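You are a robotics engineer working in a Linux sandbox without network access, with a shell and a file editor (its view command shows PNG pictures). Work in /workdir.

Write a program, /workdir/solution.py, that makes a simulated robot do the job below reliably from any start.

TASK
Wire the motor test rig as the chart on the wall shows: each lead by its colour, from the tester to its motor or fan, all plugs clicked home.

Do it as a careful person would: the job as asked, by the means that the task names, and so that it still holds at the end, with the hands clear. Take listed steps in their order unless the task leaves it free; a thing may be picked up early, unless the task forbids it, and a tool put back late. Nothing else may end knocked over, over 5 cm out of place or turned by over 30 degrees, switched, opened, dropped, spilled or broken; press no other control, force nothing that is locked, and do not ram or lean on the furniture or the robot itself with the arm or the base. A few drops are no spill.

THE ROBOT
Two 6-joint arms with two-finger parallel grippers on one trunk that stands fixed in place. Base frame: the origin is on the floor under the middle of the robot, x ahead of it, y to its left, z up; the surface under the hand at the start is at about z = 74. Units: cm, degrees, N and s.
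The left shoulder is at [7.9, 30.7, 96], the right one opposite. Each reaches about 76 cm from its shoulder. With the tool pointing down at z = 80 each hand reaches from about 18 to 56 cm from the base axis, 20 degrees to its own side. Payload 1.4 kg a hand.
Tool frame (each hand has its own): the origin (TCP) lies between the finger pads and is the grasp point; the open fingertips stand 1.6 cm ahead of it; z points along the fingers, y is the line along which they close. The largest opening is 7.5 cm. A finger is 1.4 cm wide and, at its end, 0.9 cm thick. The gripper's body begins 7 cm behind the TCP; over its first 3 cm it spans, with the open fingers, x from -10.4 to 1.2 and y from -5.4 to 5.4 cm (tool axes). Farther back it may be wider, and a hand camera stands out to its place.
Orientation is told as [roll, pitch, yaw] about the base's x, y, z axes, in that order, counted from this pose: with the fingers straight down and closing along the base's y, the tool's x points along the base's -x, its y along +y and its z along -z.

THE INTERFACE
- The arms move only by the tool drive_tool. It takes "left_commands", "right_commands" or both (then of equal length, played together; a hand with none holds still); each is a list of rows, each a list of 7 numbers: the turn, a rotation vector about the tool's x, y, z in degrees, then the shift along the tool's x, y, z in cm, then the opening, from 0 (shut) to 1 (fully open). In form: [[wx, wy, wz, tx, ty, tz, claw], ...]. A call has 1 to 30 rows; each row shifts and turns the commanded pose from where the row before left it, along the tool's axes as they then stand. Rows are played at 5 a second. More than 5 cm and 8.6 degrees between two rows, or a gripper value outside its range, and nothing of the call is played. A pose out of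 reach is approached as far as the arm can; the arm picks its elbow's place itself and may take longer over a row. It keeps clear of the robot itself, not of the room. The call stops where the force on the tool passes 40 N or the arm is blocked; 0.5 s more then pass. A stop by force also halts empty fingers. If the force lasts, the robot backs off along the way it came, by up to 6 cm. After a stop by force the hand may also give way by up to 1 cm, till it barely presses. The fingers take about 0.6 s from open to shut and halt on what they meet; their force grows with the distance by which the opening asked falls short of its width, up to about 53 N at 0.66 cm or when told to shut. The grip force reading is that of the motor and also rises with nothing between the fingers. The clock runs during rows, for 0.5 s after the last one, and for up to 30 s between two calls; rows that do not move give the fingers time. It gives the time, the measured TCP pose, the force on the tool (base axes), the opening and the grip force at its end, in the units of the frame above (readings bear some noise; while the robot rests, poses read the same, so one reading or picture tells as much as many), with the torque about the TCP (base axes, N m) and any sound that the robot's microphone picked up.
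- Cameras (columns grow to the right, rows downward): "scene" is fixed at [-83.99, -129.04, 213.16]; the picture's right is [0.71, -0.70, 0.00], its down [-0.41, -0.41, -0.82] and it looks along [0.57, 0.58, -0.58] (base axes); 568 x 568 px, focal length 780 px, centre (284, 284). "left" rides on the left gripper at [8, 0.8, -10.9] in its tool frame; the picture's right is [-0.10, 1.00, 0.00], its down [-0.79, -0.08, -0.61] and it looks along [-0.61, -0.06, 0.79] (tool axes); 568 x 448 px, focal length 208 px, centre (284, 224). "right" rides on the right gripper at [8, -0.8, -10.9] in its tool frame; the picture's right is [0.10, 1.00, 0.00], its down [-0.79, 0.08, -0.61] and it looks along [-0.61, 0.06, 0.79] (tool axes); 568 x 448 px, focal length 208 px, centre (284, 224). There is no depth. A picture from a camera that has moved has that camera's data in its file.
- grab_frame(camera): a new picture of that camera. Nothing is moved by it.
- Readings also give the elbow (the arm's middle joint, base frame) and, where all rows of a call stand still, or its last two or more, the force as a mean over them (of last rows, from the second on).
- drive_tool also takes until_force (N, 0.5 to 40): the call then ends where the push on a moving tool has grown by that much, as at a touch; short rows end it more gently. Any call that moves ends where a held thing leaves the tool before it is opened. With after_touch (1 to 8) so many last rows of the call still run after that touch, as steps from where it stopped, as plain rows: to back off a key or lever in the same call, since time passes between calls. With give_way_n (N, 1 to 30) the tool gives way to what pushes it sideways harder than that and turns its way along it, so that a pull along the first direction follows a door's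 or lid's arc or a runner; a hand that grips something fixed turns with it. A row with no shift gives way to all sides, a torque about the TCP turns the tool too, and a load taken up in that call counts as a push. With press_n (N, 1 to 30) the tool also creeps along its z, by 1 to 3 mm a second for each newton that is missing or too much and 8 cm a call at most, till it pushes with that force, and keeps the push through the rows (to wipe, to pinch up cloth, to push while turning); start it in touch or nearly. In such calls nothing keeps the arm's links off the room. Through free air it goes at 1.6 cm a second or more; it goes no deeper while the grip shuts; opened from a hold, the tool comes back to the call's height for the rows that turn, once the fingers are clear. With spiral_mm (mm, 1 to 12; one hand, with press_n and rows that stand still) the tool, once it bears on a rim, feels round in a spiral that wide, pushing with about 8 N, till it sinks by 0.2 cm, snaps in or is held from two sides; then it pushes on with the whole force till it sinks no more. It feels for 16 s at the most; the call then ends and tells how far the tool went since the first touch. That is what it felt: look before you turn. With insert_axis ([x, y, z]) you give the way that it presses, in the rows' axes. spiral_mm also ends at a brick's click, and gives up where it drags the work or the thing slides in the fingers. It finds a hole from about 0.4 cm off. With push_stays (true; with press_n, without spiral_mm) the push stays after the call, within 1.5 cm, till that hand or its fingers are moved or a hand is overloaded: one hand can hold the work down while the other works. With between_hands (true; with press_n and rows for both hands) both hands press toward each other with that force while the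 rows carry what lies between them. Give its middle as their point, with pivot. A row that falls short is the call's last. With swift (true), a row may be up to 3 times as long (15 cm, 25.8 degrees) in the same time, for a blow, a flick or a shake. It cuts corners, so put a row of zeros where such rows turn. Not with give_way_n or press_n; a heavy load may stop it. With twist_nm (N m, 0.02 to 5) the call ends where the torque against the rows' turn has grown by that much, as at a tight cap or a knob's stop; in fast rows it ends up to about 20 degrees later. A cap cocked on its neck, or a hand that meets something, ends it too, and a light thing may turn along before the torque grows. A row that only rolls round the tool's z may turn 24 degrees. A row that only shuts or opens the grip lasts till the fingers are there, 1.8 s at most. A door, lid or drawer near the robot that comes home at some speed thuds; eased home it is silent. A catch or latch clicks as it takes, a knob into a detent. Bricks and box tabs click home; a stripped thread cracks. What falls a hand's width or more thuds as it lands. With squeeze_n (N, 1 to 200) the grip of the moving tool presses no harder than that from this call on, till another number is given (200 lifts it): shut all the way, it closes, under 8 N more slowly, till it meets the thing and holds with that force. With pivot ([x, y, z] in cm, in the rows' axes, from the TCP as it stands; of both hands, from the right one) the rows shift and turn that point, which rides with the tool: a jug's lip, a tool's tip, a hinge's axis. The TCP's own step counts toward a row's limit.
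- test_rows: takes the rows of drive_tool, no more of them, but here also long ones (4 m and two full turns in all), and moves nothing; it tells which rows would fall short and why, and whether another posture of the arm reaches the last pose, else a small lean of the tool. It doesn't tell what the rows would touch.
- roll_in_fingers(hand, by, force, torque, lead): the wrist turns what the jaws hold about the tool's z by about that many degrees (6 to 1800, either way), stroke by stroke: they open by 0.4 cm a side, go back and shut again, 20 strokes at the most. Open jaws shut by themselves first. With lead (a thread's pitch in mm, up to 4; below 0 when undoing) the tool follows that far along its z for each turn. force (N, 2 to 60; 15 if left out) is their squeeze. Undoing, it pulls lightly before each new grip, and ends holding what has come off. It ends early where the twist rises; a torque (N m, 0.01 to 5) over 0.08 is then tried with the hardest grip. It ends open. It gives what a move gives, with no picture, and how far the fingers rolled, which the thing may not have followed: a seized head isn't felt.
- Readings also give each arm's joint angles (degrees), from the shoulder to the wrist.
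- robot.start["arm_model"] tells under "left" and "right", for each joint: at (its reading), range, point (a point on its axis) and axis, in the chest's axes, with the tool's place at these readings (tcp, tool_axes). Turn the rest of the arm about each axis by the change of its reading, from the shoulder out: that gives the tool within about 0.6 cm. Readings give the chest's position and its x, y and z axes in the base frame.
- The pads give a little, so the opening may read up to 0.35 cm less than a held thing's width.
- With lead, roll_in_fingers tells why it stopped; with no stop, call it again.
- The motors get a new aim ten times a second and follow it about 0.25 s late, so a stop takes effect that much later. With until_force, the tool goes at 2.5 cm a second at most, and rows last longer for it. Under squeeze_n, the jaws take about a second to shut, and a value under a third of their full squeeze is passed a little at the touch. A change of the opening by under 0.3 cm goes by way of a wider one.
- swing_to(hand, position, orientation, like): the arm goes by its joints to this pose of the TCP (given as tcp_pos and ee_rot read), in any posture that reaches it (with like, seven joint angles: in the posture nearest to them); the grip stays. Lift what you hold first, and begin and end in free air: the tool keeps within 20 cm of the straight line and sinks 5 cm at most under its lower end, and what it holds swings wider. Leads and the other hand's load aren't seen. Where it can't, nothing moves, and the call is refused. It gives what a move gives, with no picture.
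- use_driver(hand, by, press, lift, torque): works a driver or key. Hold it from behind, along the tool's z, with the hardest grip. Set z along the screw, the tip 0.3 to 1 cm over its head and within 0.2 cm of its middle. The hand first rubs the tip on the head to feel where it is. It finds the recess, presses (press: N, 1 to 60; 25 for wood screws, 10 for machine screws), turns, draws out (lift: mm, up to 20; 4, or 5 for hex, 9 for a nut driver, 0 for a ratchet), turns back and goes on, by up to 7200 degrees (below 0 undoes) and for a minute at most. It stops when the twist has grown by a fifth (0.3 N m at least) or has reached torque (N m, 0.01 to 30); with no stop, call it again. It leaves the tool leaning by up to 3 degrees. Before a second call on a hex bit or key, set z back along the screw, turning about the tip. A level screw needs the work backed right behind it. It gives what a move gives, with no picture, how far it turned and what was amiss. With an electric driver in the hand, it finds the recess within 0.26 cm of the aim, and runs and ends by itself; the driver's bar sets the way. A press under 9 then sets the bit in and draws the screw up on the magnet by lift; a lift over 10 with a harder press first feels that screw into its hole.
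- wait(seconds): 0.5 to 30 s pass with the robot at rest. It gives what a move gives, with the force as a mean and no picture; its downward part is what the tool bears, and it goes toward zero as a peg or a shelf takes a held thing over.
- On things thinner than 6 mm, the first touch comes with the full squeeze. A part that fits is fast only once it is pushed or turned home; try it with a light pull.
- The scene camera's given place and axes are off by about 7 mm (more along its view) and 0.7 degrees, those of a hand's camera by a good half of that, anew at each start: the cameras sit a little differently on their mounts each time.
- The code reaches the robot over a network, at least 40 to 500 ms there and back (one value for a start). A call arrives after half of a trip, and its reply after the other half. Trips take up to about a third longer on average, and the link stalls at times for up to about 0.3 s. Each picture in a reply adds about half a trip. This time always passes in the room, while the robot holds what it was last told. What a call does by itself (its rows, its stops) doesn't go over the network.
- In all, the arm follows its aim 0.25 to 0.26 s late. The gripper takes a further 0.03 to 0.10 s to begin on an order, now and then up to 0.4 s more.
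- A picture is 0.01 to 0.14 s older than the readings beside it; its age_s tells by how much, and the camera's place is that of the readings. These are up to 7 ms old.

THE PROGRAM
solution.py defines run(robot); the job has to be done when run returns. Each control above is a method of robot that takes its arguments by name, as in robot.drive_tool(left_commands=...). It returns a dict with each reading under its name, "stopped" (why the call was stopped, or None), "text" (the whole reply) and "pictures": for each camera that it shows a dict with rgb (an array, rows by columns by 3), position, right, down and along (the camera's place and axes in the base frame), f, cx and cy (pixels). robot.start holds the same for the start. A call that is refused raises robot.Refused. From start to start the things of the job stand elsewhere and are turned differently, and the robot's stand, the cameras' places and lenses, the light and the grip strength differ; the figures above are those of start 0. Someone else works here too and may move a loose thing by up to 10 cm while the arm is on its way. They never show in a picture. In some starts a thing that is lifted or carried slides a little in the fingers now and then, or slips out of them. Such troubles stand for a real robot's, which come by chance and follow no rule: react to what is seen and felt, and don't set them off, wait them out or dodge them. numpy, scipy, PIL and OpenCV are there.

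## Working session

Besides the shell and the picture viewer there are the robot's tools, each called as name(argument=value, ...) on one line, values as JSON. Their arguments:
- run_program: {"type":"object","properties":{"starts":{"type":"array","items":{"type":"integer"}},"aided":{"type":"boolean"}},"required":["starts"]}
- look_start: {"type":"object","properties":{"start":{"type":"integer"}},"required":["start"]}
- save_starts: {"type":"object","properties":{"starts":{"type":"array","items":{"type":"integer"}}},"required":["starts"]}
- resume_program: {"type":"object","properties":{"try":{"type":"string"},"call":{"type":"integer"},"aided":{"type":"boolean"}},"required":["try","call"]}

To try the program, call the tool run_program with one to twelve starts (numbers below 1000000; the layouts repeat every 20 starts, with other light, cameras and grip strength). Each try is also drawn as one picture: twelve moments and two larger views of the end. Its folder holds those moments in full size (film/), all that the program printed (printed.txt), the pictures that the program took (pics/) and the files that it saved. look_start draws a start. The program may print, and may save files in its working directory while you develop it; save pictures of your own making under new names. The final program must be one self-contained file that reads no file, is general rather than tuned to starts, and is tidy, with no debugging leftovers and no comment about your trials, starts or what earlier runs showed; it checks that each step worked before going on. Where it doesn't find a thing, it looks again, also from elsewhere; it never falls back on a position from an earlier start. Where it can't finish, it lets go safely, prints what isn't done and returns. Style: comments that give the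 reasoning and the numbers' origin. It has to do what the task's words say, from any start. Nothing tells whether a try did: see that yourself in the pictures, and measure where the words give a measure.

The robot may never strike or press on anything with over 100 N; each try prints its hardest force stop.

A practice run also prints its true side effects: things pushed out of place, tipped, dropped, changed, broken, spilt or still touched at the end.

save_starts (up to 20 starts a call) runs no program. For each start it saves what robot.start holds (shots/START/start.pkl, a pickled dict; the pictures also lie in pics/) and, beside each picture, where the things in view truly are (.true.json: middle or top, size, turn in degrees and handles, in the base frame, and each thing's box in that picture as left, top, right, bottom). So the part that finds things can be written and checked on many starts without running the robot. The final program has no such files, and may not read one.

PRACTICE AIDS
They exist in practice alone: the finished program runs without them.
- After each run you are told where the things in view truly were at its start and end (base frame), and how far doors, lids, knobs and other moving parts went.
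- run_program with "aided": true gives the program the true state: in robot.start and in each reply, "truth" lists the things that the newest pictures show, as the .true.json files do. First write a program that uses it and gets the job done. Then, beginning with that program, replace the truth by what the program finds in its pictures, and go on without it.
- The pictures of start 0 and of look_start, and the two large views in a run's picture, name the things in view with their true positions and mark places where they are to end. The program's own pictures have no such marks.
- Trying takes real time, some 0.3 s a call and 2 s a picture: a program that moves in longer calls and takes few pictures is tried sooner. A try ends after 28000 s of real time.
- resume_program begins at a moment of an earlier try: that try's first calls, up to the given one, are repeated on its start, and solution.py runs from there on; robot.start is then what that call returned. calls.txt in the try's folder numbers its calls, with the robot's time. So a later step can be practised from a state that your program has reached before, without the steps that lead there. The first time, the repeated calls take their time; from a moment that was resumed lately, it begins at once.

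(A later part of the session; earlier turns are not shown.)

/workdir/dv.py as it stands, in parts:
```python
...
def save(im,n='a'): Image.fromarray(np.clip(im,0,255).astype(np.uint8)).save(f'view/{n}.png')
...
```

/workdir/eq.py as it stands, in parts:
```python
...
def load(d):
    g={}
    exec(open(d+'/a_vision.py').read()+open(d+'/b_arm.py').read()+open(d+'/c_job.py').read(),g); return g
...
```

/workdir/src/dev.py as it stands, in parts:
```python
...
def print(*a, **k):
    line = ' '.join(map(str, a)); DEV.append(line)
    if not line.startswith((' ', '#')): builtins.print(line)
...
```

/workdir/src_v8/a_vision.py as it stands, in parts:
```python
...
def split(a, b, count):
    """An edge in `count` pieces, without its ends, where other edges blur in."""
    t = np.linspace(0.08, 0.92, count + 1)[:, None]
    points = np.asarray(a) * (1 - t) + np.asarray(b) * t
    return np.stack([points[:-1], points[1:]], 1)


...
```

View /workdir/view/a.png

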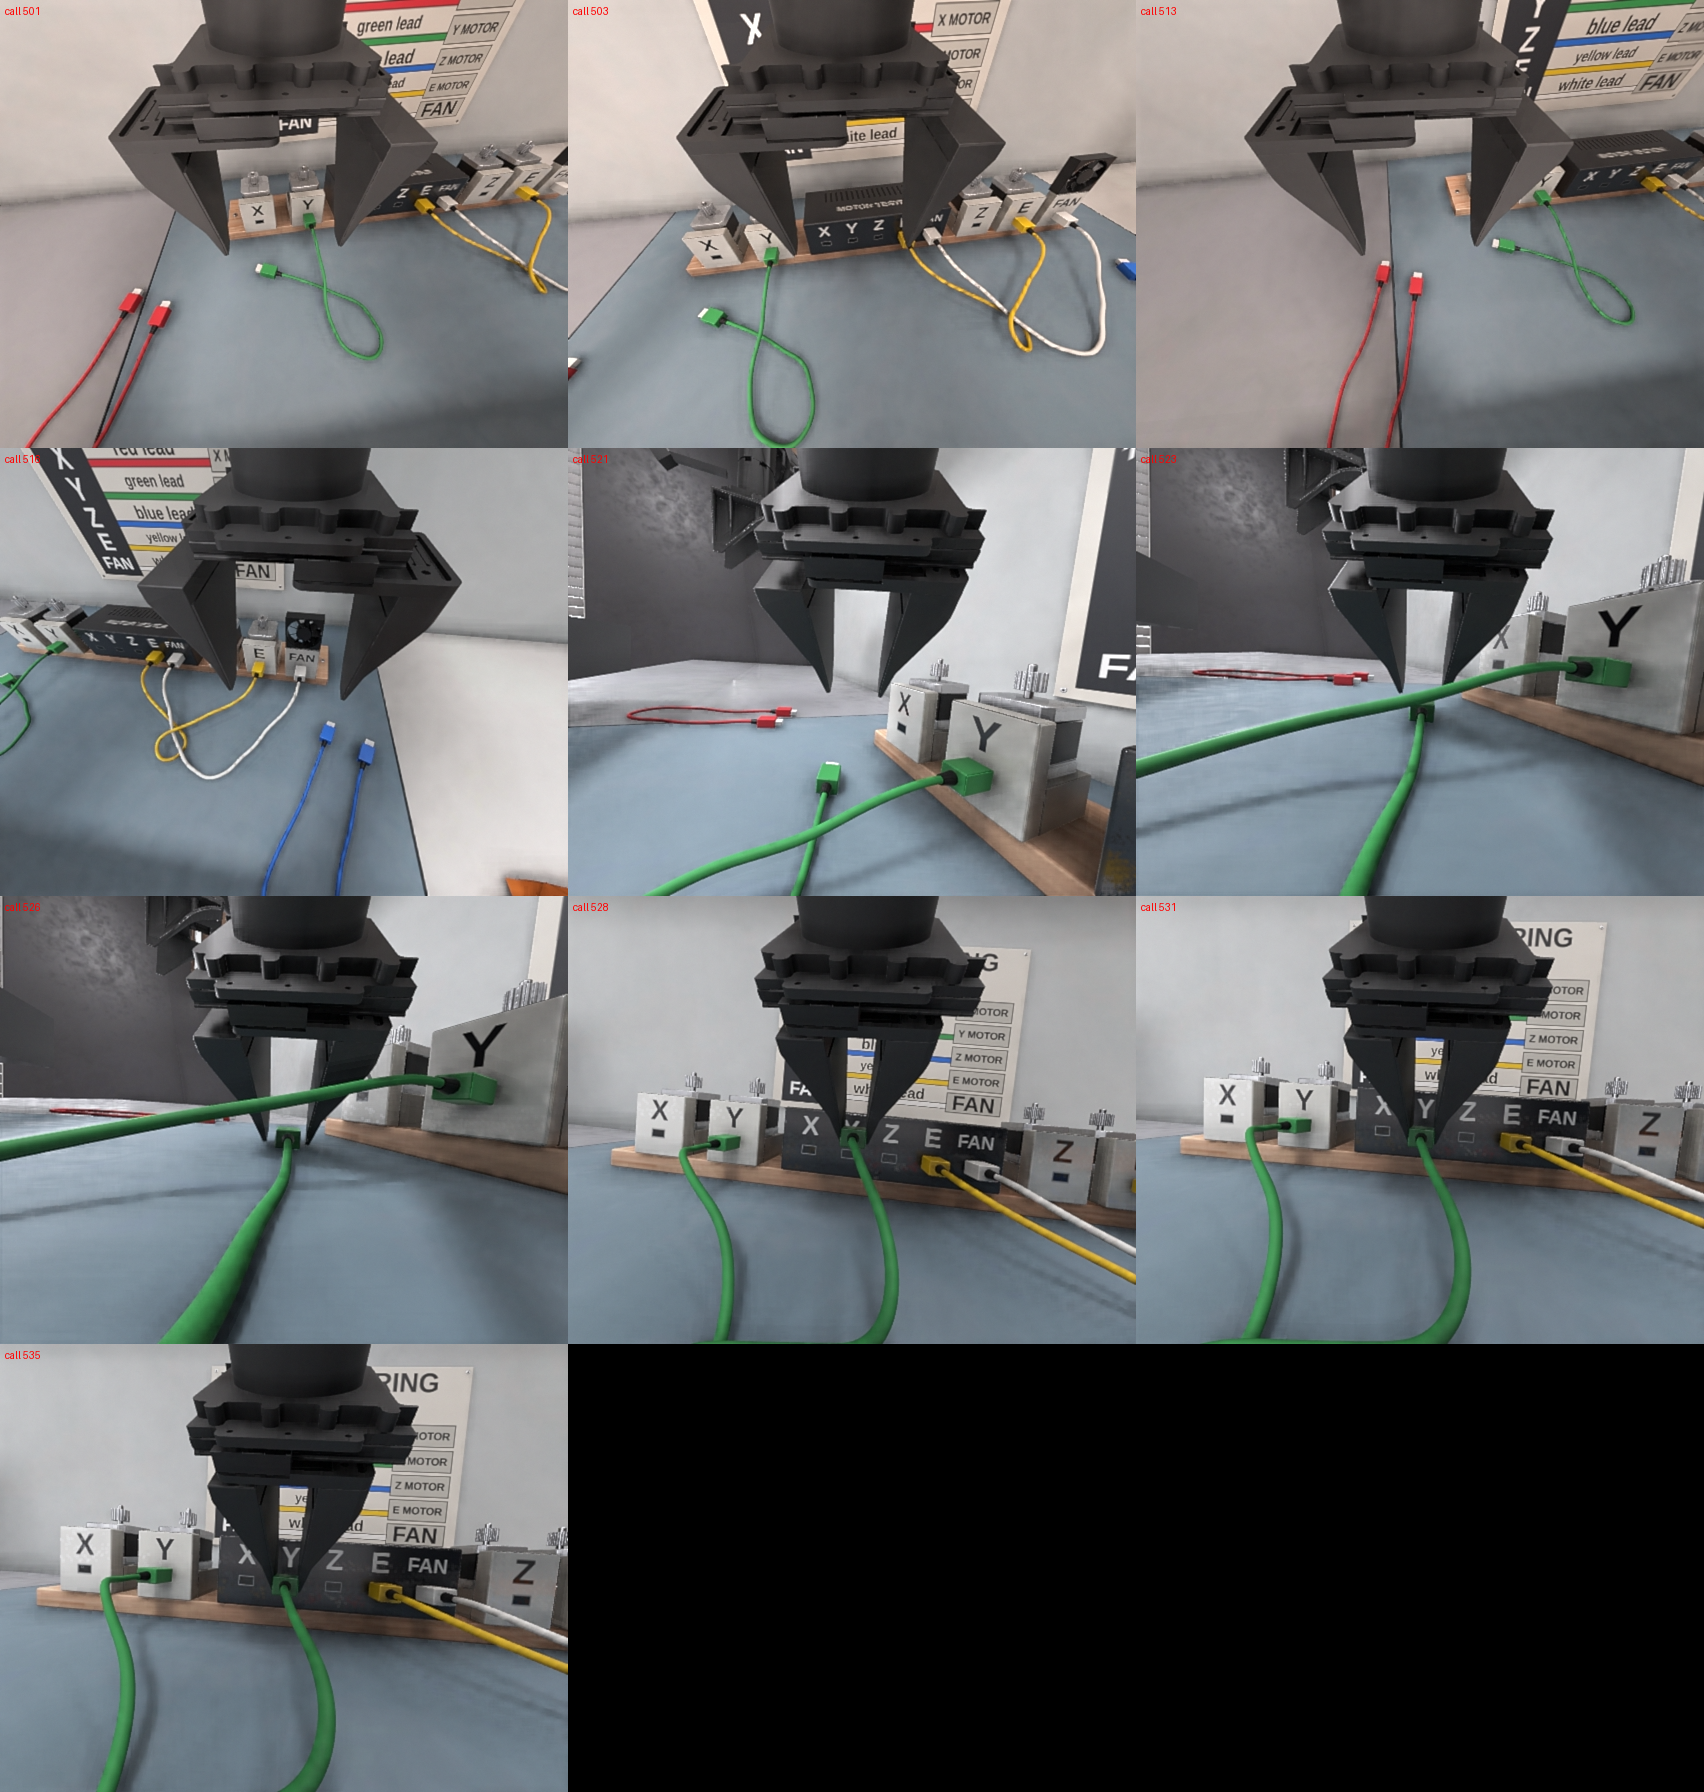

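```bash
cd /workdir && awk '/#508 t993/,/#520 check/' runs/032_start426/dev.txt | cut -c1-230; python3 - <<'EOF'
import pickle, numpy as np
np.set_printoptions(suppress=True, precision=2)
L=pickle.load(open('runs/032_start426/log.pkl','rb'))
for e in L:
    if 508<=e['n']<=520:
        r=e['r']; tr=[(t['centre'],t['yaw'],t.get('tilt')) for t in r.get('truth') or [] if t['name']=='green plug']
        print(e['n'],e['name'],r.get('right_tcp_pos'),r.get('right_width'),r.get('right_wrist_force'),tr if e['name']=='grab_frame' else '')
for e in L:
    if e['n'] in (170,172,174,176,203,205,207) and e['name']=='grab_frame':
        print(e['n'],[(t['centre'],t['yaw'],t.get('tilt')) for t in e['r'].get('truth') or [] if t['name']=='blue plug'])
EOF
grep -n "#176 survey\|#207 survey\|#239 survey\|#271 survey" runs/032_start426/dev.txt | cut -c1-260
```

```text
#508 t993 plug_in <right green [-6.57 21.65 -3.7 ] [-2.6 -0.6 64.2] s0.64 lean 50.0 back 1.9 turn 0> ('tester', 'Y')
   #510 look r NOT LOCATED tool [-6.6  19.77  5.41] [ -0.5 -49.2  63.9] corr [ 0.27  0.24 -0.06] [-0.5  0.1 -0.2]
   #510 follow green [-6.68 23.02 -3.27] [-0.1 -2.8 63.2] s0.68 share 0.92 rel [-2.86 -1.54  8.68] TRUE [39.1, 17.9, 74.6] yaw 62 tilt 90
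   #510 follow green [-6.92 22.33 -3.14] [-6.2 -4.  65.5] s0.38 share 0.82 rel [-2.2  -1.35  8.55] TRUE [39.1, 17.9, 74.6] yaw 62 tilt 90
   #512 look r NOT LOCATED tool [-7.5  21.8  -0.57] [ -0.2 -49.9  63.5] corr [0.05 0.07 0.01] [-0.  -0.1  0. ]
   #512 follow green [-6.71 23.01 -3.45] [-0.  -2.4 61.8] s0.50 share 0.77 rel [-1.44  0.12  2.87] TRUE [39.1, 17.9, 74.6] yaw 62 tilt 90
   #514 look r NOT LOCATED tool [-7.52 21.82 -2.09] [  0.3 -50.2  61.8] corr [0.04 0.07 0.01] [ 0.   0.  -0.3]
   #514 follow green [-6.78 22.93 -3.32] [-1.1 -3.2 63. ] s0.50 share 0.78 rel [-1.32  0.15  1.24] TRUE [39.1, 17.9, 74.6] yaw 62 tilt 90
  #516 pick -> held [-0.17  0.   -0.33] [0.  0.2 0. ] width 1.45
  #517 arc -> top 25 end [-4.1  3.7  2. ] [0. 0. 0.]
  #520 check_hold -> held [-0.19  0.01  0.11] [-0.5 -0.2 -0. ] plug [-3.8   3.14  2.15] [-1.7 -1.  -0.2] TRUE [41.1, -0.7, 80.3] yaw -3 tilt 91
508 test_rows None None None 
509 drive_tool [40.38, 14.62, 81.73] 3.28 [-0.9, -2.3, 0.3] 
510 grab_frame None None None [([44.8, 11.0, 78.1], -89.0, 88), ([39.1, 17.9, 74.6], -25.0, 90)]
511 drive_tool [39.5, 16.61, 75.74] 2.66 [-1.4, -2.5, 1.3] 
512 grab_frame None None None [([44.8, 11.0, 78.1], -89.0, 88), ([39.1, 17.9, 74.6], -25.0, 90)]
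513 drive_tool [39.49, 16.63, 74.21] 2.65 [-7.4, -10.3, 12.9] 
514 grab_frame None None None [([44.8, 11.0, 78.1], -89.0, 88), ([39.1, 17.9, 74.6], -25.0, 90)]
515 drive_tool [39.61, 16.76, 74.2] 1.45 [-3.9, -5.0, 8.1] 
516 drive_tool [39.93, 16.42, 79.74] 1.45 [-0.5, 0.9, -2.3] 
517 test_rows None None None 
518 drive_tool [39.82, -1.85, 81.83] 1.45 [-0.6, -1.5, 1.2] 
519 drive_tool [41.65, -1.79, 80.18] 1.45 [-1.4, -1.1, 1.7] 
520 grab_frame None None None [([44.8, 11.0, 78.1], -89.0, 88), ([41.1, -0.7, 80.3], -90.0, 91)]
176 [([34.6, -41.3, 74.7], 70.0, 96), ([37.1, -36.0, 74.6], 75.0, 90)]
207 [([35.6, -41.7, 74.7], 71.0, 97), ([37.2, -36.0, 74.6], 77.0, 90)]
87:  #176 survey -> 3 views r(-13,-1,28 s0.6) r(-15,-5,50 s0.6) g(-9,26,1 s0.4) g(-7,24,26 s0.4) b(-9,-32,-14 s0.6) b(-11,-38,-22 s0.4) y(-6,11,-23 s0.5) y(-11,2,-35 s0.4) w(-7,-0,-12 s0.6) w(-8,-5,-14 s0.5)
98:  #207 survey -> 4 views r(-15,-5,51 s0.6) r(-13,-1,28 s0.6) g(-9,26,2 s0.4) g(-7,24,27 s0.3) b(-9,-33,-14 s0.6) b(-10,-38,-20 s0.5) y(-11,2,-36 s0.5) y(-6,11,-23 s0.4) w(-7,-0,-11 s0.6) w(-8,-5,-14 s0.6)
109:  #239 survey -> 4 views r(-15,-5,52 s0.6) r(-13,-1,28 s0.6) g(-9,26,2 s0.4) g(-7,24,26 s0.3) b(-9,-33,-15 s0.5) b(-10,-38,-20 s0.5) y(-11,2,-35 s0.5) y(-6,11,-22 s0.4) w(-6,-0,-10 s0.6) w(-8,-5,-15 s0.6)
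120:  #271 survey -> 4 views r(-15,-5,52 s0.6) r(-13,-1,28 s0.6) g(-9,26,2 s0.4) g(-7,24,26 s0.3) b(-9,-32,-17 s0.5) b(-11,-38,-22 s0.5) y(-6,11,-23 s0.5) y(-11,2,-36 s0.5) w(-7,-0,-10 s0.6) w(-8,-5,-15 s0.6)
```

```bash
cd /workdir && sed -n '/^class Plug/,/^class Bench/p' src/a_vision.py
```

```text
class Plug:
    """A plug as seen: its colour, pose and how well it matched (good from about 0.2 up)."""

    def __init__(self, colour, T, score):
        self.colour, self.T, self.score = colour, T, score

    @property
    def place(self):
        return self.T[:3, 3]

    @property
    def on_side(self):
        return abs(self.T[2, 1]) > abs(self.T[2, 2])


# Roll and pitch in which a plug is looked for: flat or on its side, else propped up by a cable.
LYING = ((0, 0), (90, 0))
PROPPED = ((0, 20), (90, 20), (0, -15), (45, 20), (-45, 20), (0, 45), (90, 45))
CLEAR_DIP = 6.0  # a picture tells a plug's dip to some 3 degrees; twice that is surely there


def match_plug(view, colour, uv, roll, pitch):
    """The plug that best fits the picture near this pixel, resting on the mat in about this attitude."""
    height = MAT_Z - apply(pose(roll=roll, pitch=pitch), PLUG_CORNERS)[:, 2].min()
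    place = view.on_plane(uv, 2, height)
    misfit, uv, T = colour_match(view, colour, [pose(place, roll, pitch, yaw) for yaw in range(0, 360, 15)], 0.8)
    T = shifted(T, view.on_plane(uv, 2, height) - place)
    if misfit > 0.7:  # too poor to be worth fitting its edges
        return Plug(colour, T, -misfit)
    turns = (12, 12, 12) if (roll, pitch) in PROPPED else (3, 12, 3) if roll else (3, 3, 12)
    T, fit = fit_plug(view, T, (0.6, 0.6, 0.6, *turns))
    return Plug(colour, T, fit - colour_match(view, colour, [T])[0])


def find_plugs(view, colour, count=2, near=None, besides=None):
    """The plugs of this colour that lie on the bench, the clearest first. `count` are expected;
    with `near`, within 2.5 cm of that place; with `besides`, others than that plug."""
    ground = view.on_plane(np.dstack(np.indices(view.grey.shape)[::-1]), 2, LYING_Z)
    depth = view.depth(ground)
    bench = (depth > 3) & (depth < 55) & (ground[..., 0] < 0.5) & (ground[..., 0] > -45) & (view.free > 0)
    # Plugs are where the colour is thicker than a cable (radius 0.2) can be.
    blob = ((view.likeness[colour] > 0.5) & bench).astype(np.uint8)
    if besides:
        cv2.fillConvexPoly(blob, cv2.convexHull(np.int32(view.pixels(apply(besides.T, PLUG_ROOM.corners)))), 0)
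    radius = cv2.distanceTransform(blob, cv2.DIST_L2, 5) * depth / view.f
    cores, number = ndimage.label(radius > 0.42)
    found = []
    for core in (cores == k for k in range(1, number + 1)):
        place = np.average(ground[core], 0, radius[core] ** 4)
        if radius[core].max() < 1.8 and (near is None or np.linalg.norm((place - near)[:2]) < 2.5):
            uv = view.pixels(place)
            found.append((max((match_plug(view, colour, uv, *attitude) for attitude in LYING), key=score), uv))
    plugs = []
    for rank, (plug, uv) in enumerate(sorted(found, key=lambda pair: -pair[0].score)):
        # A near plug that matches only so-so may be propped up; that has to fit clearly better.
        if rank < count and -0.8 < plug.score < 0.35 and np.linalg.norm(plug.place - view.eye) < 28:
            propped = max((match_plug(view, colour, uv, *attitude) for attitude in PROPPED), key=score)
            plug = propped if propped.score > plug.score + 0.06 else plug
        if plug.score > 0 and view.inside(view.pixels(plug.place), 6):
            plugs.append(plug)
    if len(plugs) == 1 < count:  # two plugs that touch make one blob
        plugs += find_plugs(view, colour, 1, plugs[0].place, plugs[0])
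    return distinct(plugs, 1.4)


def score(plug):
    return plug.score


def distinct(plugs, apart):
    """The plugs by falling score, without those that repeat a better one."""
    plugs = sorted(plugs, key=score, reverse=True)
    return [plug for k, plug in enumerate(plugs)
            if all(np.linalg.norm(plug.place - better.place) > apart for better in plugs[:k])]


def follow_plug(view, plug, spread):
    """A plug that was seen a moment ago, in a new view; None if it is gone. In the hand's
    shadow white looks like any grey, so that plug is known by its edges alone."""
    _, uv, _ = colour_match(view, plug.colour, [plug.T], 0.6)
    ray = np.r_[(uv - view.centre) / view.f, 1]
    centred = shifted(plug.T, apply(view.cam, ray * view.depth(plug.place)) - plug.place)
    T, fit = max((fit_plug(view, plug.T, spread, to_step(inv(plug.T) @ start)) for start in (plug.T, centred)),
                 key=lambda result: result[1])
    coloured = plug.colour == "white" or colour_share(view, plug.colour, T) > 0.25
    return Plug(plug.colour, T, fit) if fit > 0.3 and coloured else None


def triangulate(plug, sightings):
    """The plug, moved to where the lines of sight (eye, place) meet. One picture tells the line
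    to 0.8 mm, but the distance only to 4 mm, as bright plugs look larger and dark ones smaller.
    That the plug rests on the mat, or a little over it, settles what the lines leave open."""
    resting = MAT_Z + (-(PLUG_CORNERS @ plug.T[2, :3]).min() if abs(dip(plug.T)) > CLEAR_DIP
                       else BODY[2 - plug.on_side] / 2)
    weights, places = [np.diag([0, 0, 1 / 0.2 ** 2])], [(0, 0, resting)]
    for eye, place in sightings:
        along = (place - eye) / np.linalg.norm(place - eye)
        weights.append((np.eye(3) - np.outer(along, along)) / 0.08 ** 2)
        places.append(place)
    place = np.linalg.solve(sum(weights), np.einsum("nij,nj->i", weights, places))
    return Plug(plug.colour, shifted(plug.T, place - plug.place), plug.score)


def rear_offset(view, home):
    """How the rear of a plug in its socket is off the pose `home`, across the line of sight. The
    socket leaves it 3 mm outward and some 8 degrees, so the fit starts from each of those."""
    starts = ((0, 0, 0, 0, 0, 0), (-0.3, 0, 0, 0, 0, 0), (-0.1, -0.2, 0, 0, 0, 8), (-0.1, 0.2, 0, 0, 0, -8),
              (-0.1, 0, -0.2, 0, -8, 0))
    T, _ = max((fit_plug(view, home, (0.3, 0.2, 0.15, 2, 5, 6), start) for start in starts),
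               key=lambda result: result[1])
    rear, wanted = apply(T, (-HALF, 0, 0)), apply(home, (-HALF, 0, 0))
    along = (wanted - view.eye) / np.linalg.norm(wanted - view.eye)
    return (rear - wanted) - along * ((rear - wanted) @ along)


def colour_share(view, colour, T):
    """How much of the body's outline at pose T is filled with this colour."""
    inner = np.array(list(itertools.product(np.linspace(-0.42, 0.42, 5), repeat=3))) * BODY
    return view.sample(view.likeness[colour], view.pixels(apply(T, inner))[None], cv2.INTER_LINEAR).mean()


# --------------------------------------------------------------------------
# Cables
# --------------------------------------------------------------------------


class Bench:
```

```bash
cd /workdir && for n in 1052 1146 1340 648; do grep -A7 "^#$n t" runs/032_start426/dev.txt | cut -c1-200 | grep -v "survey\|plan\|ways"; done; python3 - <<'EOF'
import glob,os
from PIL import Image, ImageDraw
run='032_start426'
fs=[f for f in sorted(glob.glob(f'/workdir/runs/{run}/pics/*.png'),key=lambda f:int(os.path.basename(f).split('_')[0])) if not os.path.basename(f).startswith('000')]
import pickle
L=pickle.load(open(f'runs/{run}/log.pkl','rb'))
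ns=[e['n'] for e in L if e['name']=='grab_frame']
off=len(fs)-len(ns); print(off)
m=dict(zip(ns,fs[off:]))
sel=[min((n for n in ns if n>k)) for k in (590,648,798,1052,1146,1340)]
im=Image.new('RGB',(568*3,448*2))
for k,n in enumerate(sel):
    a=Image.open(m[n]).convert('RGB').rotate(180); ImageDraw.Draw(a).text((5,5),f'call {n}',fill=(255,0,0)); im.paste(a,(568*(k%3),448*(k//3)))
im.save('view/a.png')
EOF
```

```text
#1052 t1748 plug_in <left green [-9.59  8.27 -1.76] [ 2.9 -5.7 -8.2] s0.28 lean 50.0 back 1.9 turn 0> ('tester', 'Y')
   #1054 follow green [-9.36  8.47 -2.32] [  1.9  -9.1 -11.3] s0.35 share 0.94 rel [-1.57 -0.37  9.8 ] TRUE [36.9, 4.6, 75.3] yaw 202 tilt 108
green lead: the plug isn't as it was
#1146 t1860 plug_in <left green [-8.38  4.76 -3.29] [ -0.3  -4.1 -46.4] s0.20 lean 50.0 back 1.9 turn 0> ('tester', 'Y')
   #1148 look l ok tool [-9.24  6.22  5.76] [  1.1 -50.  -47. ] corr [ 0.36  0.15 -0.14] [ 0.9 -0.4  0.4]
   #1148 follow green [-8.61  5.06 -2.91] [ -4.7  -5.4 -44.1] s0.39 share 0.89 rel [-1.26  0.39  8.67] TRUE [37.3, 1.3, 75.0] yaw -55 tilt 92
green lead: the plug isn't as it was
#1340 t2087 plug_in <left green [-9.21  3.74 -2.02] [ -9.2  -3.7 -16.7] s0.22 lean 50.0 back 1.9 turn 0> ('tester', 'Y')
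   #1342 follow green [-8.47  3.49 -2.55] [-11.9  -8.5 -13.3] s0.34 share 0.92 rel [-2.15  0.1   9.66] TRUE [36.8, -0.1, 75.6] yaw 182 tilt 99
green lead: the plug isn't as it was
#648 t1191 hoist <right green [-10.34   4.89  -2.09] [-11.3 -25.4 -10.6] s0.37 lean 40 back 0.9 turn 0> 5
   #650 look r ok tool [-10.88   4.77   7.21] [ -1.9 -39.2  -9.9] corr [ 0.3  -0.23 -0.42] [-0.6  0.6 -0.1]
   #650 follow green [-10.35   4.93  -2.04] [-15.5 -27.8 -11.1] s0.44 share 0.98 rel [-0.48 -0.25  9.25] TRUE [35.6, 1.1, 75.9] yaw 193 tilt 117
   #652 follow green [-9.77  4.87 -2.39] [-16.3 -28.1 -11. ] s0.35 share 0.94 rel [-0.12 -0.25  2.6 ] TRUE [35.6, 1.1, 75.9] yaw 193 tilt 117
   #654 follow green [-9.42  4.73 -2.54] [-17.  -28.5  -9.4] s0.37 share 0.90 rel [-1.02 -0.12  1.56] TRUE [35.6, 1.1, 75.9] yaw 193 tilt 117
green lead: the fingers didn't close on the plug alone
2
```

View /workdir/view/a.png

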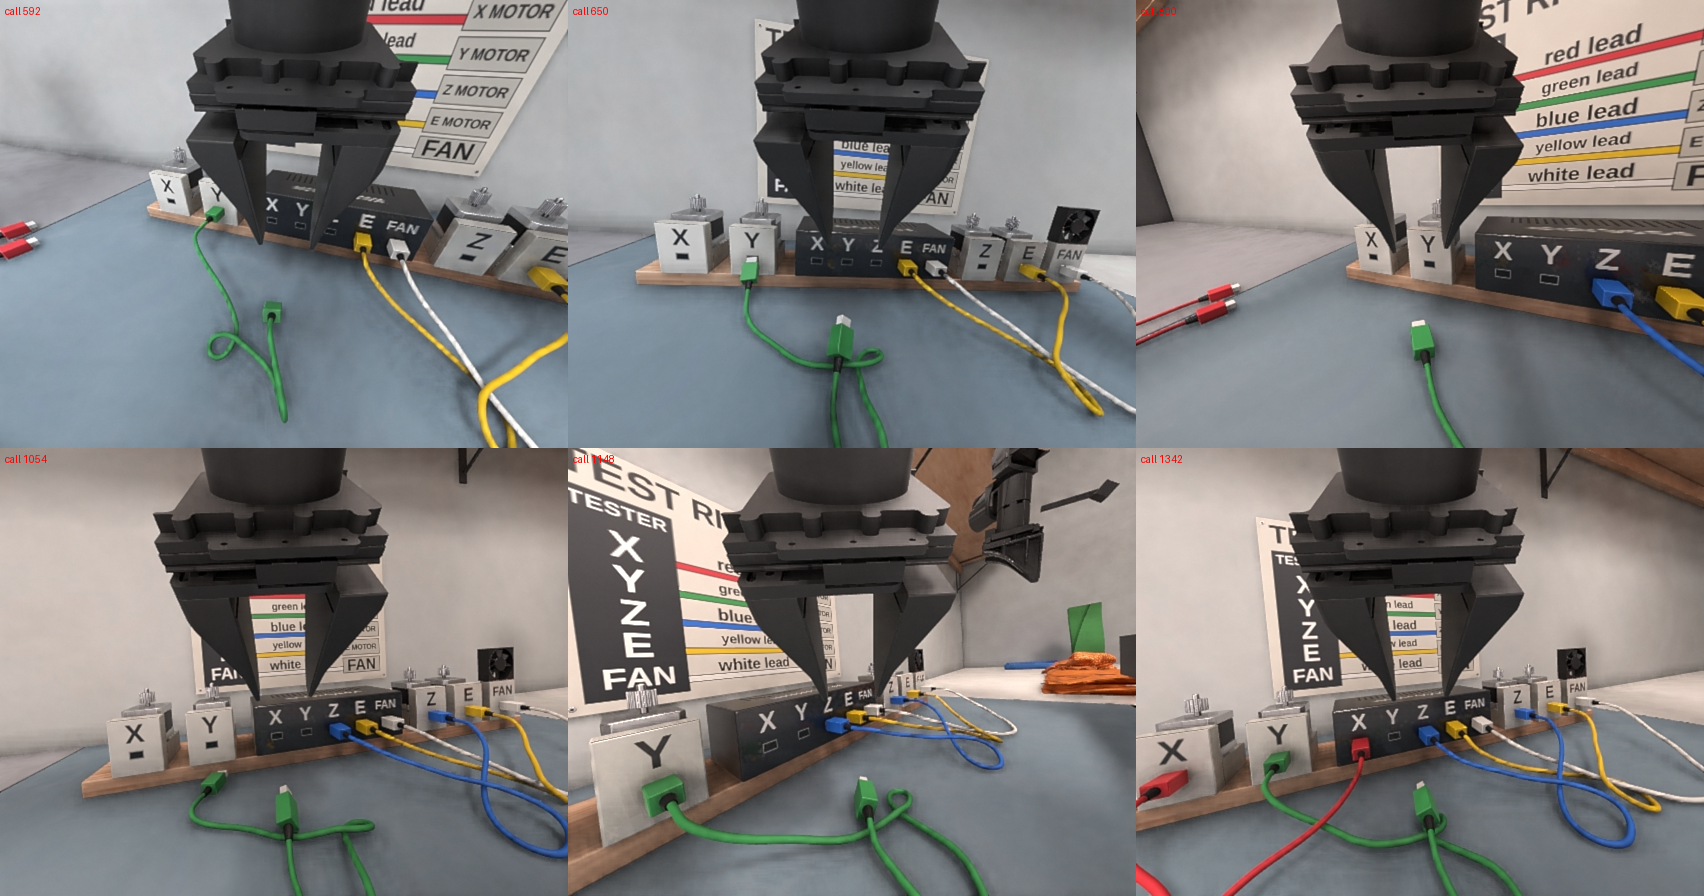

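```bash
cd /workdir && sed -n '/^class Bench/,$p' src/a_vision.py; python3 mp.py 031_start417 560 1060
```

```text
class Bench:
    """The bench from above, each place from the nearest view: where each lead's cable shows."""

    PITCH = 0.1
    PLACES = np.stack(np.meshgrid(np.arange(-30, -0.5, PITCH), np.arange(-46, 48, PITCH), MAT_Z + CABLE / 2,
                                  indexing="ij"), -1)[:, :, 0]
    # A thin cable blurs with the mat, but the way in which it shifts the mat's colour stays.
    # These are its angles in the plane of (red - green, yellow - blue).
    HUES = {"red": (-20, 45), "yellow": (50, 105), "green": (120, 190), "blue": (210, 285)}

    def __init__(self, views, plugs, older=None):
        """What these views don't show is kept from the `older` map."""
        self.views, self.plugs = views, plugs
        self.masks = {colour: older.masks[colour].copy() if older else np.zeros(self.PLACES.shape[:2], np.uint8)
                      for colour in COLOURS}
        nearest = np.full(self.PLACES.shape[:2], 45.0)  # farther off, a cable is under two pixels wide
        for view in views:
            uv, distance = view.pixels(self.PLACES), np.linalg.norm(self.PLACES - view.eye, axis=2)
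            better = (distance < nearest) & view.inside(uv) & (view.sample(view.free, uv, cv2.INTER_NEAREST) > 0)
            nearest[better] = distance[better]
            rgb = view.sample(view.rgb, uv, cv2.INTER_LINEAR)
            r, g, b = cv2.split(np.log((rgb + 8.0) / (cv2.medianBlur(rgb, 39) + 8.0)))  # 39: over twice a plug
            shift = r - g + 1j * ((r + g) / 2 - b)
            strength = {colour: abs(shift) * ((np.angle(shift, deg=True) - low) % 360 < high - low)
                        for colour, (low, high) in self.HUES.items()}
            strength["white"] = 1.7 * np.min([r, g, b], 0)
            for plug in plugs:
                for colour, part in ((plug.colour, PLUG_ROOM), ("white", PLUG_PARTS[1])):
                    outline = view.on_plane(view.pixels(apply(plug.T, part.corners)), 2, MAT_Z + CABLE / 2)
                    hull = cv2.convexHull(np.array(self.cells(outline)[::-1], np.int32).T.copy())
                    cv2.fillConvexPoly(strength[colour], hull, 0)
                    cv2.polylines(strength[colour], [hull], True, 0, 4)
            for colour, s in strength.items():  # half the peak is where a blurred line truly ends
                self.masks[colour][better] = ((s > 0.22) & (s > 0.45 * cv2.dilate(s, np.ones((7, 7)))))[better]
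        self.fresh = nearest < 45
        self.seen = self.fresh | (older.seen if older else False)

    def cells(self, points):
        cells = np.round((points - self.PLACES[0, 0])[:, :2] / self.PITCH).astype(int)
        return tuple(cells.clip(0, np.subtract(self.PLACES.shape[:2], 1)).T)

    def taken(self, points, colours=COLOURS):
        """The share of these places on the bench that leads of these colours take up."""
        return np.max([self.masks[colour][self.cells(points)] for colour in colours], 0).mean()

    def hanging(self, points, colours):
        """The same for places in the air, by the nearest view that shows most of them.
        The white noses of the plugs that lie there don't count."""
        for view in sorted(self.views, key=lambda view: np.linalg.norm(view.eye - points.mean(0))):
            uv = view.pixels(points)[None]
            seen = view.inside(uv) & (view.sample(view.free, uv, cv2.INTER_NEAREST) > 0)
            if colours and seen.mean() > 0.7:
                shown = {colour: view.sample(view.likeness[colour], uv, cv2.INTER_LINEAR) > 0.3 for colour in COLOURS}
                for plug in self.plugs:
                    nose = apply(plug.T, (HALF + NOSE[0] / 2, 0, 0))
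                    shown["white"] &= np.linalg.norm(view.on_plane(uv, 2, nose[2]) - nose, axis=2) > 1.5
                return np.max([shown[colour] for colour in colours], 0)[seen].mean()
        return 0.0

    def pieces(self, colour):
        """The parts of a lead's cable that were just seen, without specks."""
        labels, count = ndimage.label(self.masks[colour] & self.fresh, np.ones((3, 3)))
        sizes = np.bincount(labels.ravel()) * self.PITCH ** 2
        return [(labels == k).astype(np.uint8) for k in range(1, count + 1) if sizes[k] > 0.6]

    def stacked(self):
        """(upper, lower) for leads that cross: the upper one shows in a break of the lower."""
        disc = cv2.getStructuringElement(cv2.MORPH_ELLIPSE, (2 * round(1.1 / self.PITCH) + 1,) * 2)
        pieces, shown = {colour: self.pieces(colour) for colour in COLOURS}, Counter()
        for lower in COLOURS:
            breaks = sum(cv2.dilate(piece, disc) for piece in pieces[lower]) > 1
            for upper in set(COLOURS) - {lower}:
                shown[upper, lower] = np.sum(breaks * sum(pieces[upper])) * self.PITCH ** 2
        return {pair for pair, size in shown.items() if size > 0.15 + shown[pair[::-1]]}

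    def cable(self, colour):
        """Poses along a lead's cable, a centimetre apart, with x along it and toward the rig."""
        points = self.PLACES[sum(self.pieces(colour), 0 * self.masks[colour]) > 0]
        found = []
        for point in points[::7]:
            near = points[np.linalg.norm(points - point, axis=1) < 1.3]
            (across, along), axes = np.linalg.eigh(np.cov(near[:, :2].T) if len(near) > 5 else np.eye(2))
            middle = near.mean(0)
            if across < 0.05 and along > 0.4 and all(np.linalg.norm(middle - T[:3, 3]) > 1 for T in found):
                found.append(pose(middle, yaw=np.degrees(np.arctan(axes[1, 1] / (axes[0, 1] or 1e-9)))))
        return found


# --------------------------------------------------------------------------
# The chart
# --------------------------------------------------------------------------


def read_chart(view):
    """The lead colour of each of the chart's rows, or None.

    Each row has a level bar in its lead's colour, with a caption over it, from the tester's
    socket to the load of the same name. The four dyed bars are found by colour. The white one
    fills the gap that they leave in the even spacing; with no gap it is the last if a caption
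    stands under the lowest dyed bar, else the first."""
    step = 0.15
    y, z = np.meshgrid(np.arange(40, -40, -step), np.arange(42, -8, -step))
    uv = view.pixels(np.stack([0 * y + WALL_X, y, z], -1))
    seen = view.inside(uv) & (view.on_plane(uv, 0, 0.0)[..., 2] > RIG_TOP)  # lower rays show the rig
    dyed = [colour for colour in COLOURS if colour != "white"]
    bars = np.array([cv2.blur(view.sample(view.likeness[colour], uv, cv2.INTER_LINEAR) * seen, (7, 3))
                     for colour in dyed])
    columns = np.flatnonzero((bars.max(1) > 0.25).all(0))
    if len(columns) * step < 8:  # less might miss the captions
        return None
    rows = bars.argmax(1)[:, columns]
    middle = np.median(rows, 1)
    gaps = np.diff(np.sort(middle))
    spacing = np.median(gaps)
    # The rows of a chart that is read from the bench stand a few centimetres apart, and evenly.
    if not 2 < spacing * step < 7 or abs(gaps / spacing - np.round(gaps / spacing)).max() > 0.25:
        return None
    slots = np.round((middle - middle.min()) / spacing).astype(int)
    if slots.max() == 3:
        strokes = cv2.blur(abs(cv2.Sobel(view.sample(view.grey, uv), -1, 1, 0)), (1, 5))
        lettering = strokes[(rows + round(0.55 * spacing)).clip(0, len(z) - 1), columns].mean(1)
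        share = lettering[slots == 3][0] / np.median(lettering[slots < 3])
        if 0.35 < share < 0.55:  # neither bare paper nor a caption like the others
            return None
        slots += share < 0.5
    if slots.max() > 4 or len(set(slots)) < 4:
        return None
    named = dict(zip(slots, dyed))
    return {channel: named.get(slot, "white") for slot, channel in enumerate(CHANNELS)}
```

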